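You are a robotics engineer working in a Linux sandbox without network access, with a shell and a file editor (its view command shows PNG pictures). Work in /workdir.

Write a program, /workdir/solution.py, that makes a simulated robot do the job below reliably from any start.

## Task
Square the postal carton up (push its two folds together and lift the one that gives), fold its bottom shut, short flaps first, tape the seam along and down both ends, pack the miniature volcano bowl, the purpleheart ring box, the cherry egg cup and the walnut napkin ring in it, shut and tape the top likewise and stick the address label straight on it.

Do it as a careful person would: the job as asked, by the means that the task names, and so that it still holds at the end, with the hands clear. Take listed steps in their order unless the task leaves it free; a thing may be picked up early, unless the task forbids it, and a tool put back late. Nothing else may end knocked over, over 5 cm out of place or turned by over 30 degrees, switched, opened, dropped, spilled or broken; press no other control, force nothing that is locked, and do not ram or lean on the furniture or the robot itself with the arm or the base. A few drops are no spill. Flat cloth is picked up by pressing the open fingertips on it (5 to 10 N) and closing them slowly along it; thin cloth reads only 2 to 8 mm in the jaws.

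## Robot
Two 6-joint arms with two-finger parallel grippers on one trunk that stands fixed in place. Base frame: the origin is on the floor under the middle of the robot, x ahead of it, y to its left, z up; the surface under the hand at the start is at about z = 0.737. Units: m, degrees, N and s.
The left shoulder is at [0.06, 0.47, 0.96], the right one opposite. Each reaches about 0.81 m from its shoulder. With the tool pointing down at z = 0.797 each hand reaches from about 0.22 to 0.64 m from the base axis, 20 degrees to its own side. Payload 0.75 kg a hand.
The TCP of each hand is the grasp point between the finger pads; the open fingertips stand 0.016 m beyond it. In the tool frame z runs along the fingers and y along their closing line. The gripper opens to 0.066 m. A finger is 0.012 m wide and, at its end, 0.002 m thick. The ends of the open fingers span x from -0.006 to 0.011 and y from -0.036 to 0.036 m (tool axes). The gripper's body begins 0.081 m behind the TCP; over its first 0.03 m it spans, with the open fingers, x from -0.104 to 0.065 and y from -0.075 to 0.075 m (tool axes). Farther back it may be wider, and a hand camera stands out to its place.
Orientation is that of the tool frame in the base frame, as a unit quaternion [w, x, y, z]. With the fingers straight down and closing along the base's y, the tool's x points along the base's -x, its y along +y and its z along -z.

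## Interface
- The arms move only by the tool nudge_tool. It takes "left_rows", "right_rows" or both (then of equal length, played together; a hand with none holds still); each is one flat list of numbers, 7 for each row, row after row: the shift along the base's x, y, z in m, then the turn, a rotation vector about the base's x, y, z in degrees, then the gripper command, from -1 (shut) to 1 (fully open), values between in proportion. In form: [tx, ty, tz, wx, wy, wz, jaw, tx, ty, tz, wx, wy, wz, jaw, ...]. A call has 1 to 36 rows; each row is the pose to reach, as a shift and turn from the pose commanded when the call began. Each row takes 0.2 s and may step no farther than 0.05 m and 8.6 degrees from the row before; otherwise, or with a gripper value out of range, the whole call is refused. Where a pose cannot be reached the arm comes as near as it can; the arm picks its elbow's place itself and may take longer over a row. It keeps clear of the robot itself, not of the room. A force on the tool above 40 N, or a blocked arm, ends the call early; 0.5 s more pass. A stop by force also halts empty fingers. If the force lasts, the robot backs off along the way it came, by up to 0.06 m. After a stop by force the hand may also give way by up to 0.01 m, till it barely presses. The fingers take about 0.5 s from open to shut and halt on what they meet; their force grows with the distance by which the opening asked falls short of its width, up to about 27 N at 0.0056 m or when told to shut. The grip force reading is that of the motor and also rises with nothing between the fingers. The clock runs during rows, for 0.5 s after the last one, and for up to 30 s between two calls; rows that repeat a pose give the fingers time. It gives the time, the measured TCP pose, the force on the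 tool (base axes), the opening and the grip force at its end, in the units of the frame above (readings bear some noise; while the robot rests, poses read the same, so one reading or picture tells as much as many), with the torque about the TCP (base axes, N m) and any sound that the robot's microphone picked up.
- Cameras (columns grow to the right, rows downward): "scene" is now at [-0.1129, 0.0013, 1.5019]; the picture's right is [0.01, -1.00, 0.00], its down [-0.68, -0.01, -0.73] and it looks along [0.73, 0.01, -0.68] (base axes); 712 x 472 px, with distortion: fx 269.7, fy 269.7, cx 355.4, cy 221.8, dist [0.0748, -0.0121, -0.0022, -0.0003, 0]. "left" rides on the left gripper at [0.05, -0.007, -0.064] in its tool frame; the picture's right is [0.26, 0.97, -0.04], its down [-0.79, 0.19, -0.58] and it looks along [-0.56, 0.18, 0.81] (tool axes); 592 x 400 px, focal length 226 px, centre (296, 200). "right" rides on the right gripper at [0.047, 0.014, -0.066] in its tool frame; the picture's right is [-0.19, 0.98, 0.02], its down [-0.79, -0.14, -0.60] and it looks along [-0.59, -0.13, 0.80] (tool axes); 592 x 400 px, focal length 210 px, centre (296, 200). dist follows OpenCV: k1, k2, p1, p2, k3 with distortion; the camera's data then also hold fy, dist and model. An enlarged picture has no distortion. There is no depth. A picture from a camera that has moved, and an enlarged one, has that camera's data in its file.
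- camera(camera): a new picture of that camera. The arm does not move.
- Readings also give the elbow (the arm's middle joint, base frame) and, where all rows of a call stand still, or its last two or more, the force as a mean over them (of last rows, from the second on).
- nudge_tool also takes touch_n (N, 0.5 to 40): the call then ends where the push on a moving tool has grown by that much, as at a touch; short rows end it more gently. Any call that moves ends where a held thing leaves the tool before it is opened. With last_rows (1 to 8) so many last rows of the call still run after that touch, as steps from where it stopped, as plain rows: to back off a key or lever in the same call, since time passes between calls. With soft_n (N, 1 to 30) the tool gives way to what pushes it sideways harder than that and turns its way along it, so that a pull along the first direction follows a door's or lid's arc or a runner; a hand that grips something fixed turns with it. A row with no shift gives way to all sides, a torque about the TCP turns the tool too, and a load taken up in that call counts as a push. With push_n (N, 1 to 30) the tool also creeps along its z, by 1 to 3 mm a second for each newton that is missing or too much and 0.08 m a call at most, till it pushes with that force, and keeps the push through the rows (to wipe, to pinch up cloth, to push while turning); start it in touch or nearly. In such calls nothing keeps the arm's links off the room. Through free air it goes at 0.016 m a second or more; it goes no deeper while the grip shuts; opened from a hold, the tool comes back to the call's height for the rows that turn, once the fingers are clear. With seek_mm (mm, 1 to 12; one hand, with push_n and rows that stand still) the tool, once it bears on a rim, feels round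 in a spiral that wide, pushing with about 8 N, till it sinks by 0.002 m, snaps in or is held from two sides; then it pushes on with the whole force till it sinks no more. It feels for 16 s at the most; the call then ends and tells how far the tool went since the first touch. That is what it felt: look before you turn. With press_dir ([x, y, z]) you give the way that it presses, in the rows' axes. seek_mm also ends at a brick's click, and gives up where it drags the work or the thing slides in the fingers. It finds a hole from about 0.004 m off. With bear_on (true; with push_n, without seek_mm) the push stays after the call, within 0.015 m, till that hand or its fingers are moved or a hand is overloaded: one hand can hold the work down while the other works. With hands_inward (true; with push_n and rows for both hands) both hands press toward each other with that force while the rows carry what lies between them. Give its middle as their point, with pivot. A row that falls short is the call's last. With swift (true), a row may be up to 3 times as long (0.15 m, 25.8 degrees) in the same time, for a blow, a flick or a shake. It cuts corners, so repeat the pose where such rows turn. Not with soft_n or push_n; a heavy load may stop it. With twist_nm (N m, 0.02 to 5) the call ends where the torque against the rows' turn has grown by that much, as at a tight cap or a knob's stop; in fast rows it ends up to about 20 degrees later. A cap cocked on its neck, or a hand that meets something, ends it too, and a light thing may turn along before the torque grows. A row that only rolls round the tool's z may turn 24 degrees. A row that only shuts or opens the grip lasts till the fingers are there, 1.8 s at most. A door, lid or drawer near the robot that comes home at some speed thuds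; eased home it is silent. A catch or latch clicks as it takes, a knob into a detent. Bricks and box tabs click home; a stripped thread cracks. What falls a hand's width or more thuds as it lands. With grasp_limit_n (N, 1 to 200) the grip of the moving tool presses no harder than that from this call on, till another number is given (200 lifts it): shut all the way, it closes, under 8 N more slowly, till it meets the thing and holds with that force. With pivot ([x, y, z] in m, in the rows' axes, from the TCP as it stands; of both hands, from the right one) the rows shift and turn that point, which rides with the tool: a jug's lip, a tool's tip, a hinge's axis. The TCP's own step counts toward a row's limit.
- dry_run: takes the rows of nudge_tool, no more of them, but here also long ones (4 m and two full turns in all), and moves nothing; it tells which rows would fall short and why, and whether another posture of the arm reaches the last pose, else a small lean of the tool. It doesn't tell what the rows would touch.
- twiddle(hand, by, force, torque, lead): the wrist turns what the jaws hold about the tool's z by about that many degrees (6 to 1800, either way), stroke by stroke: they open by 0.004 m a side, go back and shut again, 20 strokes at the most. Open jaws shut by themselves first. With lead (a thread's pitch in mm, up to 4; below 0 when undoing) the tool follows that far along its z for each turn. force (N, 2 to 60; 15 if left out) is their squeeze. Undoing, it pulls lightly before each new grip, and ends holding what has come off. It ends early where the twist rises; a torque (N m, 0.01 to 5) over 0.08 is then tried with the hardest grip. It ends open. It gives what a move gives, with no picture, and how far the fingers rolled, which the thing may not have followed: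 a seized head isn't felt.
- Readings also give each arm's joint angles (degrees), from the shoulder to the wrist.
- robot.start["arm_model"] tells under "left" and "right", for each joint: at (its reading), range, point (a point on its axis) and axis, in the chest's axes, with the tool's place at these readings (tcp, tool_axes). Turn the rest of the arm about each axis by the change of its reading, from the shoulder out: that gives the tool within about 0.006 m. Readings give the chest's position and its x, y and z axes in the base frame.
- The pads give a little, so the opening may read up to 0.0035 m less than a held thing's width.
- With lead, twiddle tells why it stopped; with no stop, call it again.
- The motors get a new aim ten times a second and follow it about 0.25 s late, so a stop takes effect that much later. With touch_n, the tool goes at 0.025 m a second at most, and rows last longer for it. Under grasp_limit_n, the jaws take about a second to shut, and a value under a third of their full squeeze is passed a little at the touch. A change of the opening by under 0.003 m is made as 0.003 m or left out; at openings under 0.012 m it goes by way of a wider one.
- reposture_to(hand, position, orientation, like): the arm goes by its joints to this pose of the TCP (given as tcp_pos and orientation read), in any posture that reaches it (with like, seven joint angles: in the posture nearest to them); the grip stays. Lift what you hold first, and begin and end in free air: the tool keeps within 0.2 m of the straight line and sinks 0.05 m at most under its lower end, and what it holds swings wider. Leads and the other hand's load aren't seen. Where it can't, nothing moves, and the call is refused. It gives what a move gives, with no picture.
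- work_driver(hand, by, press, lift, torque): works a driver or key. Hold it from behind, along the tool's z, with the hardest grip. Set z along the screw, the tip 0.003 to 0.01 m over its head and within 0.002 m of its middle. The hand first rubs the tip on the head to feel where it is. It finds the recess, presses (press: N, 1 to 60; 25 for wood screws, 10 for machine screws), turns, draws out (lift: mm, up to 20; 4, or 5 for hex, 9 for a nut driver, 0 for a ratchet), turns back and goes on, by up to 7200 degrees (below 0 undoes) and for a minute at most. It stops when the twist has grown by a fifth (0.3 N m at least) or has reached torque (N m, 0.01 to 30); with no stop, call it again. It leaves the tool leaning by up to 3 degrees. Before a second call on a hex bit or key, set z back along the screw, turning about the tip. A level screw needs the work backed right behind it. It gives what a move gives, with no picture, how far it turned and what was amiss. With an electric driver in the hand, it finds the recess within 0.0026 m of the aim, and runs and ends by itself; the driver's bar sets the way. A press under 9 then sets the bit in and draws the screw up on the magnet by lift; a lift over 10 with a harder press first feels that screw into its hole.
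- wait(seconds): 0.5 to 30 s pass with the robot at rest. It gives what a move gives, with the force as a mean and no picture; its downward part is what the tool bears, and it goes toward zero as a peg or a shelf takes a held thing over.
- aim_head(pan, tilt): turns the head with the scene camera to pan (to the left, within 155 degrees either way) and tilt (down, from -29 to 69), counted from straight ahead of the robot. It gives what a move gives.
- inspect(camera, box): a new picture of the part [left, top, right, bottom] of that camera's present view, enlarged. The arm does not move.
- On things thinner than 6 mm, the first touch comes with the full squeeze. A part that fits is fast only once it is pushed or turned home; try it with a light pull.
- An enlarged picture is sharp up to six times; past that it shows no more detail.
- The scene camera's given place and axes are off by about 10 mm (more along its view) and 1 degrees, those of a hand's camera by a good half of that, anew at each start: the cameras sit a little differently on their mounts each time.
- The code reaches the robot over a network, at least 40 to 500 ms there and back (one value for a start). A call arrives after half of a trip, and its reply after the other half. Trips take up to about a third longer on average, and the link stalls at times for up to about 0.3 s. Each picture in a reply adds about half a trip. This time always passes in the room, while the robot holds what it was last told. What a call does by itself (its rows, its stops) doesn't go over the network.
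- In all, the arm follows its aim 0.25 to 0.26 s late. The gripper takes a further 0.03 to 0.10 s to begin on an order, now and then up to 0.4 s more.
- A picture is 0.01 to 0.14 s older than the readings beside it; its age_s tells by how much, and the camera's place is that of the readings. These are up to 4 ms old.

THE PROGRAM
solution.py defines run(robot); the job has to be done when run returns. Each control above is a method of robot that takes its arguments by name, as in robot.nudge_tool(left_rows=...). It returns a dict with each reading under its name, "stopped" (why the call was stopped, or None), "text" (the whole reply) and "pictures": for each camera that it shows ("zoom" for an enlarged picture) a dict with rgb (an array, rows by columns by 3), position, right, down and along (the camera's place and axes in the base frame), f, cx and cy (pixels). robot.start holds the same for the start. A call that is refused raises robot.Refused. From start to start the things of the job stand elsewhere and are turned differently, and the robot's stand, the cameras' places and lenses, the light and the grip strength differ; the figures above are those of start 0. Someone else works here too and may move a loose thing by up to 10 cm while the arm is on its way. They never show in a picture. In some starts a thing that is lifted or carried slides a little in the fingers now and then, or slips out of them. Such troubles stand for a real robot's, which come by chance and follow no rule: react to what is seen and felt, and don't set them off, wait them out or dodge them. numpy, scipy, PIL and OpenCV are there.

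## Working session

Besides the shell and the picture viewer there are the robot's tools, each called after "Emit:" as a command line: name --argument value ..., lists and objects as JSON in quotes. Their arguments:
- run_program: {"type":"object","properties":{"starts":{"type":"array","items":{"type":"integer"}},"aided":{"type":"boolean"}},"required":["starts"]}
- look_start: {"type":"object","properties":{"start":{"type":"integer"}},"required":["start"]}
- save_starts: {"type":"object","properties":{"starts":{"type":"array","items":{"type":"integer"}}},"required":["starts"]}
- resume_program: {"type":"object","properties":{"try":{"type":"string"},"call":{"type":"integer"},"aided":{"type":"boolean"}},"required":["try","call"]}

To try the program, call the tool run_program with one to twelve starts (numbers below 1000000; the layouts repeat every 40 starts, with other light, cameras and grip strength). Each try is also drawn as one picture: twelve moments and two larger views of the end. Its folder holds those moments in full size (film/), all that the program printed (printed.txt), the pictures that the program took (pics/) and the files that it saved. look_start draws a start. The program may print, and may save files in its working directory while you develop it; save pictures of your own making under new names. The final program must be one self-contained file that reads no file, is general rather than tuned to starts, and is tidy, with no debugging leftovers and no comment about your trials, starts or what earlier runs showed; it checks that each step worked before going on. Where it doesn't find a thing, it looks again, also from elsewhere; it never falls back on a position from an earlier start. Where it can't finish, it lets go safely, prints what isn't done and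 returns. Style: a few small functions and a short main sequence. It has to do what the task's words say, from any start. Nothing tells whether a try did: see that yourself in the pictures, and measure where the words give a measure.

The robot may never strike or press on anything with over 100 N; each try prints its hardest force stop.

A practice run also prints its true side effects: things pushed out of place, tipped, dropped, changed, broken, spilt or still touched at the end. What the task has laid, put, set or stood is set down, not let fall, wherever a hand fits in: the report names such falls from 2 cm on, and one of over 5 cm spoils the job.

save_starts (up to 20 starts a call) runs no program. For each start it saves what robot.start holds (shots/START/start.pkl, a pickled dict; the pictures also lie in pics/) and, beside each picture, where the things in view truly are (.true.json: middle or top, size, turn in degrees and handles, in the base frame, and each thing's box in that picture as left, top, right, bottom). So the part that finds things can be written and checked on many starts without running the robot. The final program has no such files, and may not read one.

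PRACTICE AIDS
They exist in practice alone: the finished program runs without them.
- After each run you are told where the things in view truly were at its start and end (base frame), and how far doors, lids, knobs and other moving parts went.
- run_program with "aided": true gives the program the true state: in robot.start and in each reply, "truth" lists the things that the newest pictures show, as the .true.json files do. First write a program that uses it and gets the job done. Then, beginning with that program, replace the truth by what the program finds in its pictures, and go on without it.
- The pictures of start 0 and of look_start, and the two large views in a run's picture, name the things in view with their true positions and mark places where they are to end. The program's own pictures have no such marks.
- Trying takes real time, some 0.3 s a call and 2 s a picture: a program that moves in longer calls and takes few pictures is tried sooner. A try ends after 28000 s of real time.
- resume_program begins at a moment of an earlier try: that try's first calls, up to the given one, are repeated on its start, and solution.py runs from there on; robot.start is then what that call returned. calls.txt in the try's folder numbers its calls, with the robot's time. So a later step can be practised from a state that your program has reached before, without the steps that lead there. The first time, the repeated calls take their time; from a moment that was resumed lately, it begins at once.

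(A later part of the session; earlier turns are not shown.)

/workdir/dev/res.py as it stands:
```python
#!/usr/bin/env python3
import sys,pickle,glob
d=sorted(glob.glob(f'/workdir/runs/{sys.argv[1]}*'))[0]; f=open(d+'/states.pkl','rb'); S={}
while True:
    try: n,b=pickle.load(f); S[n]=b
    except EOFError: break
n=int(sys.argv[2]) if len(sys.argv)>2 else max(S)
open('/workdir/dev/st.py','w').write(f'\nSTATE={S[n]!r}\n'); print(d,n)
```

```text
truly, at the start (base frame, m): postal carton middle [0.425, -0.178, 0.744], turned -74.0 degrees; miniature volcano bowl middle [0.326, 0.137, 0.753], turned 116.0 degrees; postal carton inside top [0.382, -0.191, 0.821], turned -74.0 degrees; purpleheart ring box middle [0.481, 0.022, 0.762], turned -69.0 degrees; cherry egg cup middle [0.405, 0.125, 0.762], turned -72.0 degrees; walnut napkin ring middle [0.384, -0.013, 0.758], turned -74.0 degrees; address label middle [0.57, 0.014, 0.817], turned -90.0 degrees; postal carton back wall middle [0.467, -0.322, 0.753], turned to 178.0 degrees (shut 90.0, open 0.0); postal carton back bottom flap middle [0.382, -0.347, 0.753], turned to 0.0 degrees (shut 90.0, open 0.0); postal carton back top flap middle [0.552, -0.297, 0.753], turned to 0.0 degrees (shut 90.0, open 0.0); red tape gun middle [0.384, -0.526, 0.771], turned 11.0 degrees; postal carton front bottom flap middle [0.339, -0.203, 0.744], turned to 0.0 degrees (shut 90.0, open 0.0); postal carton left wall middle [0.416, -0.149, 0.75], turned to 2.0 degrees (shut 90.0, open 0.0); postal carton front top flap middle [0.51, -0.153, 0.744], turned to 0.0 degrees (shut 90.0, open 0.0); postal carton left bottom flap middle [0.335, -0.173, 0.75], turned to 0.0 degrees (shut 90.0, open 0.0); jaw screw middle [0.365, 0.219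, 0.776], turned 173.0 degrees
truly, at the end (base frame, m): postal carton middle [0.43, -0.027, 0.795], turned -18.0 degrees; miniature volcano bowl middle [0.378, -0.053, 0.76], turned 116.0 degrees; postal carton inside top [0.407, -0.1, 0.75], turned -18.0 degrees; purpleheart ring box middle [0.436, -0.075, 0.768], turned -101.0 degrees; cherry egg cup middle [0.386, -0.124, 0.768], turned 60.0 degrees; walnut napkin ring middle [0.445, -0.149, 0.765], turned 63.0 degrees; address label middle [0.438, -0.079, 0.847], turned -107.0 degrees; dovetail jaw middle [0.357, 0.405, 0.756], turned 26.0 degrees; dovetail jaw middle [0.352, 0.503, 0.756], turned 111.0 degrees; jaw screw middle [0.365, 0.219, 0.776], turned 173.0 degrees; red tape gun middle [0.381, -0.529, 0.771], turned 8.0 degrees; dovetail jaw middle [0.55, 0.529, 0.756], turned 60.0 degrees; screw rack middle [0.456, 0.207, 0.761], turned -97.0 degrees; red hex key middle [0.555, 0.194, 0.799], turned -97.0 degrees; postal carton back top flap middle [0.398, -0.138, 0.845], turned to 90.1 degrees (shut 90.0, open 0.0); postal carton back wall middle [0.387, -0.174, 0.795], turned to 91.4 degrees (shut 90.0, open 0.0)
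truly, parts that move: postal carton back wall turns from 90 (shut) to 0 (open) degrees: 178 at the start, 45 to 178 on the way, 91.4 at the end; postal carton back bottom flap turns from 90 (shut) to 0 (open) degrees: 0 at the start, -10.6 to 90.3 on the way, 90 at the end; postal carton back top flap turns from 90 (shut) to 0 (open) degrees: 0 at the start, -43.8 to 90.3 on the way, 90.1 at the end; postal carton front bottom flap turns from 90 (shut) to 0 (open) degrees: 0 at the start, -0.8 to 90.4 on the way, 90 at the end; postal carton left wall turns from 90 (shut) to 0 (open) degrees: 2 at the start, 2 to 135 on the way, 88.6 at the end; postal carton front top flap turns from 90 (shut) to 0 (open) degrees: 0 at the start, -40 to 90.3 on the way, 90 at the end; postal carton left bottom flap turns from 90 (shut) to 0 (open) degrees: 0 at the start, 0 to 156.5 on the way, 89.7 at the end; postal carton left top flap turns from 90 (shut) to 0 (open) degrees: 0 at the start, 0 to 150.2 on the way, 89.8 at the end
The carton is packed, taped and labelled.

start 404: the program ran to its end; ended at 1214 s after 627 calls; force stops 0; side effects: none; picture: runs/122_start404/film.png
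truly, at the start (base frame, m): postal carton middle [0.36, -0.157, 0.742], turned -87.0 degrees; miniature volcano bowl middle [0.427, 0.125, 0.752], turned -98.0 degrees; postal carton inside top [0.316, -0.159, 0.819], turned -87.0 degrees; purpleheart ring box middle [0.455, 0.048, 0.762], turned -19.0 degrees; cherry egg cup middle [0.503, 0.149, 0.759], turned 61.0 degrees; walnut napkin ring middle [0.312, -0.008, 0.757], turned 141.0 degrees; address label middle [0.61, 0.07, 0.816], turned -100.0 degrees; jaw screw middle [0.39, 0.246, 0.775], turned -177.0 degrees; jaw screw middle [0.436, 0.248, 0.775], turned -177.0 degrees; jaw screw middle [0.482, 0.251, 0.775], turned -177.0 degrees; screw rack middle [0.482, 0.251, 0.759], turned -87.0 degrees; red hex key middle [0.581, 0.257, 0.798], turned -87.0 degrees; postal carton back wall middle [0.369, -0.307, 0.752], turned to 178.0 degrees (shut 90.0, open 0.0); postal carton back bottom flap middle [0.28, -0.312, 0.752], turned to 0.0 degrees (shut 90.0, open 0.0); postal carton left wall middle [0.358, -0.127, 0.749], turned to 2.0 degrees (shut 90.0, open 0.0); postal carton front bottom flap middle [0.271, -0.162, 0.742], turned to 0.0 degrees (shut 90.0, open 0.0)
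truly, at the end (base frame, m): postal carton middle [0.432, -0.023, 0.793], turned -20.0 degrees; miniature volcano bowl middle [0.379, -0.05, 0.759], turned -76.0 degrees; postal carton inside top [0.406, -0.095, 0.749], turned -20.0 degrees; purpleheart ring box middle [0.44, -0.066, 0.767], turned -57.0 degrees; cherry egg cup middle [0.387, -0.116, 0.765], turned -163.0 degrees; address label middle [0.417, -0.07, 0.846], turned -110.0 degrees; dovetail jaw middle [0.339, 0.509, 0.754], turned 47.0 degrees; dovetail jaw middle [0.423, 0.479, 0.754], turned -16.0 degrees; jaw screw middle [0.39, 0.246, 0.775], turned -177.0 degrees; jaw screw middle [0.436, 0.248, 0.775], turned -177.0 degrees; dovetail jaw middle [0.479, 0.595, 0.754], turned 109.0 degrees; red tape gun middle [0.498, -0.467, 0.77], turned 6.0 degrees; jaw screw middle [0.482, 0.251, 0.775], turned -177.0 degrees; screw rack middle [0.482, 0.251, 0.759], turned -87.0 degrees; red hex key middle [0.581, 0.257, 0.798], turned -87.0 degrees; postal carton back top flap middle [0.396, -0.132, 0.844], turned to 90.2 degrees (shut 90.0, open 0.0)
truly, parts that move: postal carton back wall turns from 90 (shut) to 0 (open) degrees: 178 at the start, 45 to 178 on the way, 91.1 at the end; postal carton back bottom flap turns from 90 (shut) to 0 (open) degrees: 0 at the start, -12.5 to 90.5 on the way, 90 at the end; postal carton left wall turns from 90 (shut) to 0 (open) degrees: 2 at the start, 2 to 135 on the way, 88.9 at the end; postal carton front bottom flap turns from 90 (shut) to 0 (open) degrees: 0 at the start, -0.3 to 90.5 on the way, 90 at the end; postal carton left bottom flap turns from 90 (shut) to 0 (open) degrees: 0 at the start, 0 to 157.3 on the way, 89.7 at the end; postal carton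 left top flap turns from 90 (shut) to 0 (open) degrees: 0 at the start, 0 to 154.2 on the way, 91 at the end; postal carton front top flap turns from 90 (shut) to 0 (open) degrees: 0 at the start, -38.4 to 90.4 on the way, 90.3 at the end; postal carton back top flap turns from 90 (shut) to 0 (open) degrees: 0 at the start, -43.5 to 90.4 on the way, 90.2 at the end
The carton is packed, taped and labelled.

start 405: the program ran to its end; ended at 1374 s after 725 calls; force stops 0; side effects: none; picture: runs/122_start405/film.png
truly, at the start (base frame, m): postal carton middle [0.396, -0.035, 0.734], turned -73.0 degrees; miniature volcano bowl middle [0.499, 0.179, 0.743], turned -91.0 degrees; postal carton inside top [0.353, -0.048, 0.81], turned -73.0 degrees; purpleheart ring box middle [0.402, 0.139, 0.753], turned 153.0 degrees; cherry egg cup middle [0.471, 0.268, 0.753], turned 171.0 degrees; walnut napkin ring middle [0.358, 0.233, 0.748], turned 145.0 degrees; address label middle [0.616, 0.198, 0.807], turned -100.0 degrees; postal carton left bottom flap middle [0.306, -0.03, 0.74], turned to 0.0 degrees (shut 90.0, open 0.0); postal carton front bottom flap middle [0.311, -0.06, 0.734], turned to 0.0 degrees (shut 90.0, open 0.0); jaw screw middle [0.336, 0.339, 0.766], turned -164.0 degrees; postal carton left wall middle [0.388, -0.006, 0.74], turned to 2.0 degrees (shut 90.0, open 0.0); jaw screw middle [0.38, 0.352, 0.766], turned -164.0 degrees; postal carton back bottom flap middle [0.354, -0.204, 0.743], turned to 0.0 degrees (shut 90.0, open 0.0); jaw screw middle [0.424, 0.365, 0.766], turned -164.0 degrees; postal carton left top flap middle [0.469, 0.018, 0.74], turned to 0.0 degrees (shut 90.0, open 0.0); postal carton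 back wall middle [0.439, -0.179, 0.743], turned to 178.0 degrees (shut 90.0, open 0.0)
truly, at the end (base frame, m): postal carton middle [0.431, -0.027, 0.784], turned -18.0 degrees; miniature volcano bowl middle [0.376, -0.052, 0.75], turned -71.0 degrees; postal carton inside top [0.406, -0.099, 0.74], turned -18.0 degrees; purpleheart ring box middle [0.436, -0.073, 0.759], turned 75.0 degrees; cherry egg cup middle [0.384, -0.124, 0.758], turned -46.0 degrees; walnut napkin ring middle [0.442, -0.151, 0.756], turned -6.0 degrees; address label middle [0.415, -0.071, 0.837], turned -108.0 degrees; jaw screw middle [0.336, 0.339, 0.766], turned -164.0 degrees; jaw screw middle [0.38, 0.352, 0.766], turned -164.0 degrees; jaw screw middle [0.424, 0.365, 0.766], turned -164.0 degrees; red hex key middle [0.52, 0.393, 0.789], turned -74.0 degrees; jaw screw middle [0.468, 0.378, 0.766], turned -164.0 degrees; screw rack middle [0.424, 0.365, 0.75], turned -74.0 degrees; dovetail jaw middle [0.428, 0.547, 0.745], turned -27.0 degrees; red tape gun middle [0.459, -0.346, 0.761], turned 2.0 degrees; dovetail jaw middle [0.492, 0.629, 0.745], turned 90.0 degrees
truly, parts that move: postal carton left bottom flap turns from 90 (shut) to 0 (open) degrees: 0 at the start, 0 to 156.8 on the way, 89.7 at the end; postal carton front bottom flap turns from 90 (shut) to 0 (open) degrees: 0 at the start, -0.4 to 90.4 on the way, 90 at the end; postal carton left wall turns from 90 (shut) to 0 (open) degrees: 2 at the start, 2 to 135 on the way, 89.1 at the end; postal carton back bottom flap turns from 90 (shut) to 0 (open) degrees: 0 at the start, -13.7 to 90.4 on the way, 90 at the end; postal carton left top flap turns from 90 (shut) to 0 (open) degrees: 0 at the start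, 0 to 154.4 on the way, 90.8 at the end; postal carton back wall turns from 90 (shut) to 0 (open) degrees: 178 at the start, 45 to 178 on the way, 90.9 at the end; postal carton front top flap turns from 90 (shut) to 0 (open) degrees: 0 at the start, -32.8 to 90.4 on the way, 90.3 at the end; postal carton back top flap turns from 90 (shut) to 0 (open) degrees: 0 at the start, -44.9 to 90.3 on the way, 90.2 at the end
The carton is packed, taped and labelled.

start 406: the program ran to its end; ended at 1593 s after 769 calls; force stops 0; side effects: none; picture: runs/122_start406/film.png
truly, at the start (base frame, m): miniature volcano bowl middle [0.376, 0.147, 0.752], turned 165.0 degrees; postal carton inside top [0.434, -0.122, 0.821], turned -95.0 degrees; purpleheart ring box middle [0.394, 0.03, 0.762], turned 65.0 degrees; cherry egg cup middle [0.481, 0.003, 0.761], turned -99.0 degrees; walnut napkin ring middle [0.478, 0.109, 0.759], turned -178.0 degrees; address label middle [0.615, 0.064, 0.817], turned -95.0 degrees; postal carton left bottom flap middle [0.397, -0.088, 0.75], turned to 0.0 degrees (shut 90.0, open 0.0); postal carton front bottom flap middle [0.39, -0.118, 0.744], turned to 0.0 degrees (shut 90.0, open 0.0); postal carton back bottom flap middle [0.378, -0.268, 0.753], turned to 0.0 degrees (shut 90.0, open 0.0); postal carton left wall middle [0.481, -0.095, 0.75], turned to 2.0 degrees (shut 90.0, open 0.0); postal carton back wall middle [0.467, -0.275, 0.753], turned to 178.0 degrees (shut 90.0, open 0.0); postal carton left top flap middle [0.566, -0.102, 0.75], turned to 0.0 degrees (shut 90.0, open 0.0); postal carton front top flap middle [0.567, -0.133, 0.744], turned to 0.0 degrees (shut 90.0, open 0.0); postal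 carton back top flap middle [0.555, -0.282, 0.753], turned to 0.0 degrees (shut 90.0, open 0.0)
truly, at the end (base frame, m): postal carton middle [0.427, -0.044, 0.795], turned -22.0 degrees; miniature volcano bowl middle [0.373, -0.066, 0.759], turned -82.0 degrees; postal carton inside top [0.398, -0.115, 0.75], turned -22.0 degrees; purpleheart ring box middle [0.43, -0.088, 0.768], turned 40.0 degrees; cherry egg cup middle [0.378, -0.136, 0.769], turned 72.0 degrees; walnut napkin ring middle [0.433, -0.17, 0.766], turned 46.0 degrees; address label middle [0.413, -0.097, 0.847], turned -114.0 degrees; dovetail jaw middle [0.401, 0.435, 0.756], turned -32.0 degrees; dovetail jaw middle [0.44, 0.519, 0.756], turned 114.0 degrees; red tape gun middle [0.475, -0.483, 0.771], turned 38.0 degrees; postal carton back top flap middle [0.386, -0.152, 0.845], turned to 90.2 degrees (shut 90.0, open 0.0); screw rack middle [0.558, 0.277, 0.761], turned -84.0 degrees; dovetail jaw middle [0.572, 0.606, 0.756], turned 63.0 degrees; postal carton back wall middle [0.371, -0.187, 0.795], turned to 91.3 degrees (shut 90.0, open 0.0); postal carton right top flap middle [0.462, -0.142, 0.841], turned to 90.0 degrees (shut 90.0, open 0.0); red hex key middle [0.658, 0.287, 0.799], turned -84.0 degrees
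truly, parts that move: postal carton left bottom flap turns from 90 (shut) to 0 (open) degrees: 0 at the start, 0 to 153.7 on the way, 89.7 at the end; postal carton front bottom flap turns from 90 (shut) to 0 (open) degrees: 0 at the start, -1.5 to 90.5 on the way, 90 at the end; postal carton back bottom flap turns from 90 (shut) to 0 (open) degrees: 0 at the start, -12.3 to 90.5 on the way, 90 at the end; postal carton left wall turns from 90 (shut) to 0 (open) degrees: 2 at the start, 2 to 135 on the way, 88.7 at the end; postal carton back wall turns from 90 (shut) to 0 (open) degrees: 178 at the start, 45 to 178 on the way, 91.3 at the end; postal carton left top flap turns from 90 (shut) to 0 (open) degrees: 0 at the start, 0 to 148.8 on the way, 90 at the end; postal carton front top flap turns from 90 (shut) to 0 (open) degrees: 0 at the start, -40.8 to 90.3 on the way, 90.3 at the end; postal carton back top flap turns from 90 (shut) to 0 (open) degrees: 0 at the start, -49.4 to 90.3 on the way, 90.2 at the end
The carton is packed, taped and labelled.

start 407: the program ran to its end; ended at 1388 s after 687 calls; force stops 0; side effects: none; picture: runs/122_start407/film.png
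truly, at the start (base frame, m): postal carton middle [0.473, -0.124, 0.737], turned -75.0 degrees; miniature volcano bowl middle [0.461, 0.034, 0.746], turned -83.0 degrees; postal carton inside top [0.43, -0.135, 0.814], turned -75.0 degrees; purpleheart ring box middle [0.295, 0.096, 0.756], turned -143.0 degrees; cherry egg cup middle [0.355, 0.146, 0.755], turned -115.0 degrees; walnut napkin ring middle [0.392, 0.043, 0.751], turned 124.0 degrees; address label middle [0.576, 0.11, 0.81], turned -76.0 degrees; postal carton back bottom flap middle [0.426, -0.291, 0.746], turned to 0.0 degrees (shut 90.0, open 0.0); postal carton front bottom flap middle [0.387, -0.146, 0.737], turned to 0.0 degrees (shut 90.0, open 0.0); postal carton left bottom flap middle [0.383, -0.116, 0.743], turned to 0.0 degrees (shut 90.0, open 0.0); postal carton back wall middle [0.512, -0.268, 0.746], turned to 178.0 degrees (shut 90.0, open 0.0); postal carton left wall middle [0.466, -0.094, 0.743], turned to 2.0 degrees (shut 90.0, open 0.0); postal carton back top flap middle [0.598, -0.246, 0.746], turned to 0.0 degrees (shut 90.0, open 0.0); postal carton front top flap middle [0.559, -0.101, 0.737], turned to 0.0 degrees (shut 90.0, open 0.0); postal carton left top flap middle [0.548, -0.073, 0.743], turned to 0.0 degrees (shut 90.0, open 0.0); jaw screw middle [0.359, 0.238, 0.769], turned -163.0 degrees
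truly, at the end (base frame, m): postal carton middle [0.425, -0.016, 0.787], turned -15.0 degrees; miniature volcano bowl middle [0.375, -0.05, 0.753], turned -54.0 degrees; postal carton inside top [0.405, -0.091, 0.743], turned -15.0 degrees; purpleheart ring box middle [0.438, -0.061, 0.762], turned 178.0 degrees; cherry egg cup middle [0.386, -0.115, 0.76], turned 19.0 degrees; walnut napkin ring middle [0.446, -0.139, 0.758], turned -3.0 degrees; address label middle [0.413, -0.065, 0.84], turned -105.0 degrees; dovetail jaw middle [0.33, 0.486, 0.749], turned 9.0 degrees; dovetail jaw middle [0.393, 0.541, 0.749], turned 160.0 degrees; dovetail jaw middle [0.298, 0.597, 0.749], turned 62.0 degrees; jaw screw middle [0.359, 0.238, 0.769], turned -163.0 degrees; jaw screw middle [0.403, 0.252, 0.769], turned -163.0 degrees; red hex key middle [0.542, 0.296, 0.792], turned -73.0 degrees; screw rack middle [0.446, 0.266, 0.754], turned -73.0 degrees; dovetail jaw middle [0.461, 0.627, 0.749], turned 57.0 degrees; red tape gun middle [0.554, -0.472, 0.764], turned 56.0 degrees
truly, parts that move: postal carton back bottom flap turns from 90 (shut) to 0 (open) degrees: 0 at the start, -9.2 to 90.5 on the way, 90 at the end; postal carton front bottom flap turns from 90 (shut) to 0 (open) degrees: 0 at the start, -0.2 to 90.5 on the way, 90 at the end; postal carton left bottom flap turns from 90 (shut) to 0 (open) degrees: 0 at the start, 0 to 153.3 on the way, 89.7 at the end; postal carton back wall turns from 90 (shut) to 0 (open) degrees: 178 at the start, 45 to 178 on the way, 91.4 at the end; postal carton left wall turns from 90 (shut) to 0 (open) degrees: 2 at the start, 2 to 135 on the way, 88.6 at the end; postal carton back top flap turns from 90 (shut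) to 0 (open) degrees: 0 at the start, -46.5 to 90.3 on the way, 90.2 at the end; postal carton front top flap turns from 90 (shut) to 0 (open) degrees: 0 at the start, -35 to 90.3 on the way, 90.3 at the end; postal carton left top flap turns from 90 (shut) to 0 (open) degrees: 0 at the start, 0 to 150.2 on the way, 90 at the end
The carton is packed, taped and labelled.

start 408: the program ran to its end; ended at 1522 s after 694 calls; force stops 0; side effects: none; picture: runs/122_start408/film.png
truly, at the start (base frame, m): postal carton middle [0.426, -0.071, 0.74], turned -60.0 degrees; miniature volcano bowl middle [0.369, 0.163, 0.749], turned -44.0 degrees; postal carton inside top [0.388, -0.093, 0.817], turned -60.0 degrees; purpleheart ring box middle [0.399, 0.245, 0.758], turned -89.0 degrees; cherry egg cup middle [0.306, 0.091, 0.758], turned -13.0 degrees; walnut napkin ring middle [0.281, 0.194, 0.754], turned 80.0 degrees; address label middle [0.526, 0.18, 0.814], turned -66.0 degrees; red hex key middle [0.493, 0.303, 0.796], turned -98.0 degrees; jaw screw middle [0.394, 0.318, 0.773], turned 172.0 degrees; jaw screw middle [0.349, 0.325, 0.773], turned 172.0 degrees; jaw screw middle [0.44, 0.311, 0.773], turned 172.0 degrees; jaw screw middle [0.303, 0.331, 0.773], turned 172.0 degrees; screw rack middle [0.394, 0.318, 0.757], turned -98.0 degrees; postal carton left bottom flap middle [0.338, -0.088, 0.747], turned to 0.0 degrees (shut 90.0, open 0.0); label feeder middle [0.55, 0.191, 0.776], turned -66.0 degrees; postal carton front bottom flap middle [0.35, -0.116, 0.74], turned to 0.0 degrees (shut 90.0, open 0.0)
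truly, at the end (base frame, m): postal carton middle [0.431, -0.014, 0.791], turned -16.0 degrees; miniature volcano bowl middle [0.382, -0.048, 0.756], turned -72.0 degrees; postal carton inside top [0.41, -0.088, 0.746], turned -16.0 degrees; purpleheart ring box middle [0.438, -0.061, 0.764], turned -104.0 degrees; cherry egg cup middle [0.394, -0.111, 0.764], turned -176.0 degrees; walnut napkin ring middle [0.447, -0.139, 0.762], turned -60.0 degrees; address label middle [0.421, -0.064, 0.843], turned -106.0 degrees; jaw screw middle [0.303, 0.331, 0.773], turned 172.0 degrees; jaw screw middle [0.349, 0.325, 0.773], turned 172.0 degrees; jaw screw middle [0.394, 0.318, 0.773], turned 172.0 degrees; red hex key middle [0.493, 0.303, 0.796], turned -98.0 degrees; dovetail jaw middle [0.323, 0.579, 0.752], turned -24.0 degrees; screw rack middle [0.394, 0.318, 0.757], turned -98.0 degrees; dovetail jaw middle [0.316, 0.653, 0.752], turned 70.0 degrees; dovetail jaw middle [0.406, 0.705, 0.752], turned 102.0 degrees; red tape gun middle [0.553, -0.398, 0.768], turned 0.0 degrees
truly, parts that move: postal carton left bottom flap turns from 90 (shut) to 0 (open) degrees: 0 at the start, 0 to 153.6 on the way, 89.7 at the end; postal carton front bottom flap turns from 90 (shut) to 0 (open) degrees: 0 at the start, -0.8 to 90.5 on the way, 90 at the end; postal carton left wall turns from 90 (shut) to 0 (open) degrees: 2 at the start, 2 to 135 on the way, 88.7 at the end; postal carton left top flap turns from 90 (shut) to 0 (open) degrees: 0 at the start, 0 to 151.8 on the way, 90 at the end; postal carton front top flap turns from 90 (shut) to 0 (open) degrees: 0 at the start, -36.9 to 90.3 on the way, 90.3 at the end; postal carton back top flap turns from 90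 (shut) to 0 (open) degrees: 0 at the start, -44.2 to 90.3 on the way, 90.1 at the end; postal carton back wall turns from 90 (shut) to 0 (open) degrees: 178 at the start, 45 to 178 on the way, 91.3 at the end; postal carton back bottom flap turns from 90 (shut) to 0 (open) degrees: 0 at the start, -9.9 to 90.5 on the way, 90 at the end
The carton is packed, taped and labelled.

start 409: the program ran to its end; ended at 1360 s after 699 calls; force stops 0; side effects: none; picture: runs/122_start409/film.png
truly, at the start (base frame, m): postal carton middle [0.43, -0.087, 0.744], turned -97.0 degrees; miniature volcano bowl middle [0.298, 0.219, 0.753], turned 89.0 degrees; postal carton inside top [0.386, -0.082, 0.821], turned -97.0 degrees; purpleheart ring box middle [0.454, 0.182, 0.765], turned -179.0 degrees; cherry egg cup middle [0.286, 0.027, 0.762], turned -4.0 degrees; walnut napkin ring middle [0.372, 0.061, 0.758], turned 10.0 degrees; address label middle [0.554, 0.099, 0.818], turned -90.0 degrees; postal carton back wall middle [0.411, -0.236, 0.753], turned to 178.0 degrees (shut 90.0, open 0.0); postal carton back bottom flap middle [0.323, -0.225, 0.753], turned to 0.0 degrees (shut 90.0, open 0.0); postal carton front bottom flap middle [0.342, -0.076, 0.744], turned to 0.0 degrees (shut 90.0, open 0.0); postal carton left bottom flap middle [0.349, -0.047, 0.751], turned to 0.0 degrees (shut 90.0, open 0.0); postal carton left wall middle [0.434, -0.058, 0.751], turned to 2.0 degrees (shut 90.0, open 0.0); postal carton back top flap middle [0.499, -0.247, 0.753], turned to 0.0 degrees (shut 90.0, open 0.0); postal carton front top flap middle [0.518, -0.099, 0.744], turned to 0.0 degrees (shut 90.0, open 0.0); postal carton left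 top flap middle [0.518, -0.068, 0.751], turned to 0.0 degrees (shut 90.0, open 0.0); red tape gun middle [0.476, -0.422, 0.772], turned 10.0 degrees
truly, at the end (base frame, m): postal carton middle [0.421, -0.02, 0.795], turned -17.0 degrees; miniature volcano bowl middle [0.371, -0.051, 0.76], turned 107.0 degrees; postal carton inside top [0.399, -0.094, 0.75], turned -17.0 degrees; purpleheart ring box middle [0.433, -0.063, 0.771], turned 154.0 degrees; cherry egg cup middle [0.383, -0.115, 0.766], turned 133.0 degrees; walnut napkin ring middle [0.439, -0.148, 0.765], turned -133.0 degrees; address label middle [0.412, -0.067, 0.847], turned -107.0 degrees; jaw screw middle [0.381, 0.335, 0.777], turned 165.0 degrees; dovetail jaw middle [0.299, 0.532, 0.756], turned 57.0 degrees; dovetail jaw middle [0.333, 0.63, 0.756], turned 74.0 degrees; screw rack middle [0.47, 0.311, 0.761], turned -105.0 degrees; red tape gun middle [0.467, -0.422, 0.772], turned 14.0 degrees; red hex key middle [0.566, 0.284, 0.8], turned -106.0 degrees; dovetail jaw middle [0.44, 0.642, 0.756], turned 106.0 degrees; dovetail jaw middle [0.529, 0.549, 0.756], turned 46.0 degrees; postal carton back top flap middle [0.391, -0.132, 0.846], turned to 90.2 degrees (shut 90.0, open 0.0)
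truly, parts that move: postal carton back wall turns from 90 (shut) to 0 (open) degrees: 178 at the start, 45 to 178 on the way, 91.4 at the end; postal carton back bottom flap turns from 90 (shut) to 0 (open) degrees: 0 at the start, -12.2 to 90.5 on the way, 90 at the end; postal carton front bottom flap turns from 90 (shut) to 0 (open) degrees: 0 at the start, -1.4 to 90.5 on the way, 90 at the end; postal carton left bottom flap turns from 90 (shut) to 0 (open) degrees: 0 at the start, 0 to 151.3 on the way, 89.7 at the end; postal carton left wall turns from 90 (shut) to 0 (open) degrees: 2 at the start, 2 to 135 on the way, 88.6 at the end; postal carton back top flap turns from 90 (shut) to 0 (open) degrees: 0 at the start, -44.8 to 90.3 on the way, 90.2 at the end; postal carton front top flap turns from 90 (shut) to 0 (open) degrees: 0 at the start, -36.7 to 90.3 on the way, 90.3 at the end; postal carton left top flap turns from 90 (shut) to 0 (open) degrees: 0 at the start, 0 to 152.2 on the way, 90 at the end
The carton is packed, taped and labelled.

start 410: the program ran to its end; ended at 1459 s after 676 calls; force stops 0; side effects: none; picture: runs/122_start410/film.png
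truly, at the start (base frame, m): postal carton middle [0.42, -0.167, 0.749], turned -79.0 degrees; miniature volcano bowl middle [0.344, 0.145, 0.757], turned -107.0 degrees; postal carton inside top [0.376, -0.176, 0.825], turned -79.0 degrees; purpleheart ring box middle [0.396, 0.031, 0.768], turned -119.0 degrees; cherry egg cup middle [0.475, 0.034, 0.768], turned 121.0 degrees; walnut napkin ring middle [0.454, 0.161, 0.763], turned 3.0 degrees; address label middle [0.601, 0.083, 0.822], turned -102.0 degrees; postal carton front bottom flap middle [0.333, -0.184, 0.749], turned to 0.0 degrees (shut 90.0, open 0.0); postal carton left bottom flap middle [0.331, -0.154, 0.755], turned to 0.0 degrees (shut 90.0, open 0.0); postal carton back bottom flap middle [0.361, -0.331, 0.758], turned to 0.0 degrees (shut 90.0, open 0.0); postal carton left wall middle [0.414, -0.138, 0.755], turned to 2.0 degrees (shut 90.0, open 0.0); postal carton back wall middle [0.449, -0.314, 0.758], turned to 178.0 degrees (shut 90.0, open 0.0); postal carton left top flap middle [0.498, -0.122, 0.755], turned to 0.0 degrees (shut 90.0, open 0.0); postal carton front top flap middle [0.507, -0.15, 0.749], turned to 0.0 degrees (shut 90.0, open 0.0); jaw screw middle [0.475, 0.269, 0.781], turned 159.0 degrees; postal carton back top flap middle [0.536, -0.297, 0.758], turned to 0.0 degrees (shut 90.0, open 0.0)
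truly, at the end (base frame, m): postal carton middle [0.432, -0.02, 0.799], turned -18.0 degrees; miniature volcano bowl middle [0.38, -0.046, 0.764], turned -71.0 degrees; postal carton inside top [0.409, -0.093, 0.755], turned -18.0 degrees; purpleheart ring box middle [0.444, -0.06, 0.774], turned -113.0 degrees; cherry egg cup middle [0.391, -0.116, 0.772], turned -102.0 degrees; walnut napkin ring middle [0.448, -0.144, 0.77], turned -117.0 degrees; address label middle [0.422, -0.067, 0.852], turned -107.0 degrees; dovetail jaw middle [0.397, 0.446, 0.76], turned -4.0 degrees; dovetail jaw middle [0.429, 0.55, 0.76], turned 42.0 degrees; jaw screw middle [0.475, 0.269, 0.781], turned 159.0 degrees; dovetail jaw middle [0.502, 0.558, 0.76], turned 148.0 degrees; red tape gun middle [0.521, -0.496, 0.776], turned 8.0 degrees; jaw screw middle [0.518, 0.252, 0.781], turned 159.0 degrees; screw rack middle [0.518, 0.252, 0.765], turned -111.0 degrees; postal carton back top flap middle [0.4, -0.131, 0.85], turned to 90.1 degrees (shut 90.0, open 0.0); postal carton back wall middle [0.389, -0.168, 0.799], turned to 91.3 degrees (shut 90.0, open 0.0)
truly, parts that move: postal carton front bottom flap turns from 90 (shut) to 0 (open) degrees: 0 at the start, -1.4 to 90.5 on the way, 90 at the end; postal carton left bottom flap turns from 90 (shut) to 0 (open) degrees: 0 at the start, 0 to 154.6 on the way, 89.7 at the end; postal carton back bottom flap turns from 90 (shut) to 0 (open) degrees: 0 at the start, -11.8 to 90.5 on the way, 90 at the end; postal carton left wall turns from 90 (shut) to 0 (open) degrees: 2 at the start, 2 to 135 on the way, 88.7 at the end; postal carton back wall turns from 90 (shut) to 0 (open) degrees: 178 at the start, 45 to 178 on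 the way, 91.3 at the end; postal carton left top flap turns from 90 (shut) to 0 (open) degrees: 0 at the start, 0 to 156.5 on the way, 92.1 at the end; postal carton front top flap turns from 90 (shut) to 0 (open) degrees: 0 at the start, -35.7 to 90.4 on the way, 90.3 at the end; postal carton back top flap turns from 90 (shut) to 0 (open) degrees: 0 at the start, -45.4 to 90.4 on the way, 90.1 at the end
The carton is packed, taped and labelled.

start 411: the program ran to its end; ended at 1407 s after 694 calls; force stops 0; side effects: none; picture: runs/122_start411/film.png
truly, at the start (base frame, m): postal carton middle [0.499, -0.101, 0.742], turned -111.0 degrees; miniature volcano bowl middle [0.407, 0.194, 0.75], turned -32.0 degrees; postal carton inside top [0.457, -0.085, 0.818], turned -111.0 degrees; purpleheart ring box middle [0.321, -0.002, 0.759], turned 169.0 degrees; cherry egg cup middle [0.407, 0.093, 0.759], turned -57.0 degrees; walnut napkin ring middle [0.47, 0.09, 0.755], turned -8.0 degrees; address label middle [0.586, 0.148, 0.815], turned -89.0 degrees; jaw screw middle [0.384, 0.27, 0.774], turned -166.0 degrees; jaw screw middle [0.429, 0.281, 0.774], turned -166.0 degrees; jaw screw middle [0.473, 0.292, 0.774], turned -166.0 degrees; red hex key middle [0.571, 0.315, 0.797], turned -76.0 degrees; screw rack middle [0.473, 0.292, 0.758], turned -76.0 degrees; jaw screw middle [0.518, 0.303, 0.774], turned -166.0 degrees; label feeder middle [0.612, 0.149, 0.777], turned -89.0 degrees; postal carton back bottom flap middle [0.363, -0.21, 0.751], turned to 0.0 degrees (shut 90.0, open 0.0); postal carton front bottom flap middle [0.416, -0.07, 0.742], turned to 0.0 degrees (shut 90.0, open 0.0)
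truly, at the end (base frame, m): postal carton middle [0.435, -0.021, 0.792], turned -17.0 degrees; miniature volcano bowl middle [0.383, -0.052, 0.757], turned -81.0 degrees; postal carton inside top [0.413, -0.095, 0.748], turned -17.0 degrees; purpleheart ring box middle [0.444, -0.064, 0.765], turned 140.0 degrees; cherry egg cup middle [0.395, -0.116, 0.765], turned 92.0 degrees; walnut napkin ring middle [0.453, -0.143, 0.762], turned -149.0 degrees; address label middle [0.425, -0.064, 0.845], turned -106.0 degrees; dovetail jaw middle [0.336, 0.55, 0.753], turned -9.0 degrees; jaw screw middle [0.384, 0.27, 0.774], turned -166.0 degrees; jaw screw middle [0.429, 0.281, 0.774], turned -166.0 degrees; dovetail jaw middle [0.328, 0.625, 0.753], turned 121.0 degrees; jaw screw middle [0.473, 0.292, 0.774], turned -166.0 degrees; dovetail jaw middle [0.403, 0.631, 0.753], turned 147.0 degrees; red hex key middle [0.571, 0.315, 0.797], turned -76.0 degrees; screw rack middle [0.473, 0.292, 0.758], turned -76.0 degrees; jaw screw middle [0.518, 0.303, 0.774], turned -166.0 degrees
truly, parts that move: postal carton back bottom flap turns from 90 (shut) to 0 (open) degrees: 0 at the start, -10.6 to 90.5 on the way, 90 at the end; postal carton front bottom flap turns from 90 (shut) to 0 (open) degrees: 0 at the start, -1.4 to 90.5 on the way, 90 at the end; postal carton left bottom flap turns from 90 (shut) to 0 (open) degrees: 0 at the start, 0 to 152.9 on the way, 89.7 at the end; postal carton left wall turns from 90 (shut) to 0 (open) degrees: 2 at the start, 2 to 135 on the way, 88.3 at the end; postal carton left top flap turns from 90 (shut) to 0 (open) degrees: 0 at the start, 0 to 152 on the way, 90 at the end; postal carton front top flap turns from 90 (shut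) to 0 (open) degrees: 0 at the start, -34.4 to 90.3 on the way, 90.3 at the end; postal carton back wall turns from 90 (shut) to 0 (open) degrees: 178 at the start, 45 to 178 on the way, 91.7 at the end; postal carton back top flap turns from 90 (shut) to 0 (open) degrees: 0 at the start, -45.2 to 90.3 on the way, 90.1 at the end
The carton is packed, taped and labelled.
```

```bash
cd /workdir; ls; ls runs | tail -20; cat dev/ev.py | head -60; wc -l solution.py; md5sum solution.py runs/122*/solution.py 2>/dev/null | head
```

```text
__pycache__
dev
pics
runs
shots
solution.py
src
start0
121_start332
121_start335
121_start337
121_start338
121_start354
121_start373
121_start375
121_start385
122_start400
122_start401
122_start402
122_start403
122_start404
122_start405
122_start406
122_start407
122_start408
122_start409
122_start410
122_start411
# ev.py RUNDIRS... -> pics/m.png : per run a row: bottom seam, bottom far end, top seam, top far end, label
import sys,glob,os,cv2,numpy as np
from PIL import Image
rows=[]
for run in sys.argv[1:]:
    F=sorted(glob.glob(f'/workdir/runs/{run}/pics/*.png'),key=lambda f:int(os.path.basename(f).split('_')[0]))
    R=[i for i,f in enumerate(F) if f.endswith('_right.png') and i>5]
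    pick=[F[j] for i in (R[:1]+R[-1:]) for j in (i-1,i+1)]+[F[-1]]
    ims=[cv2.resize(np.array(Image.open(f).convert('RGB')),(300,210),interpolation=cv2.INTER_AREA) for f in pick]
    ims+=[0*ims[0]]*(5-len(ims))
    rows.append(cv2.putText(np.hstack(ims),f'{run} ({len(R)})',(2,16),0,.55,(255,255,0),2))
Image.fromarray(np.vstack(rows)).save('/workdir/pics/m.png')
1702 solution.py
c1941c48ddce81701e55525f076b700f  solution.py
c1941c48ddce81701e55525f076b700f  runs/122_start400/solution.py
c1941c48ddce81701e55525f076b700f  runs/122_start401/solution.py
c1941c48ddce81701e55525f076b700f  runs/122_start402/solution.py
c1941c48ddce81701e55525f076b700f  runs/122_start403/solution.py
c1941c48ddce81701e55525f076b700f  runs/122_start404/solution.py
c1941c48ddce81701e55525f076b700f  runs/122_start405/solution.py
c1941c48ddce81701e55525f076b700f  runs/122_start406/solution.py
c1941c48ddce81701e55525f076b700f  runs/122_start407/solution.py
c1941c48ddce81701e55525f076b700f  runs/122_start408/solution.py
```

```bash
cd /workdir; cat dev/b.sh; cat dev/pp.py
```

```text
#!/bin/bash
# usage: b.sh [STOP] [RUN CALL]   (dev build)   |  b.sh final
cd /workdir
if [ "$1" == final ]; then cat src/?_*.py | grep -v '# dbg$' > solution.py
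else cat src/?_*.py dev/hooks.py > solution.py; echo "STOP = ${1:-99}" >> solution.py
 [ -n "$2" ] && { dev/res.py $2 $3; cat dev/st.py >> solution.py; }
fi
python3 -m py_compile solution.py
# pp.py RUN picno... -> pics/m.png (any build)
import sys,glob,cv2,numpy as np
from PIL import Image
run=sys.argv[1]; N=sys.argv[2:]; c=2 if len(N)<=4 else 3 if len(N)<=9 else 4; w=1320//c; h=w*2//3
ims=[cv2.putText(cv2.resize(np.array(Image.open(glob.glob(f'/workdir/runs/{run}/pics/{int(n):03d}_*.png')[0]).convert('RGB')),(w,h),interpolation=cv2.INTER_AREA),n,(2,16),0,.55,(255,255,0),2) for n in N]
ims+=[0*ims[0]]*(-len(ims)%c)
Image.fromarray(np.vstack([np.hstack(ims[i:i+c]) for i in range(0,len(ims),c)])).save('/workdir/pics/m.png')
```

```bash
cd /workdir/dev; OMP_NUM_THREADS=1 python3 ev.py 122_start400 122_start401 122_start402 122_start403; ls ../runs/122_start404 ../runs/122_start404/film; ls ../runs/122_start404/pics | wc -l; cat ../runs/122_start404/printed.txt | tail
```

```text
../runs/122_start404:
calls.txt
film
film.png
pics
printed.txt
solution.py

../runs/122_start404/film:
00_0s.png
01_36s.png
02_81s.png
03_128s.png
04_190s.png
05_275s.png
06_429s.png
07_593s.png
08_775s.png
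09_908s.png
10_1070s.png
11_1214s.png
428
The carton is packed, taped and labelled.
```

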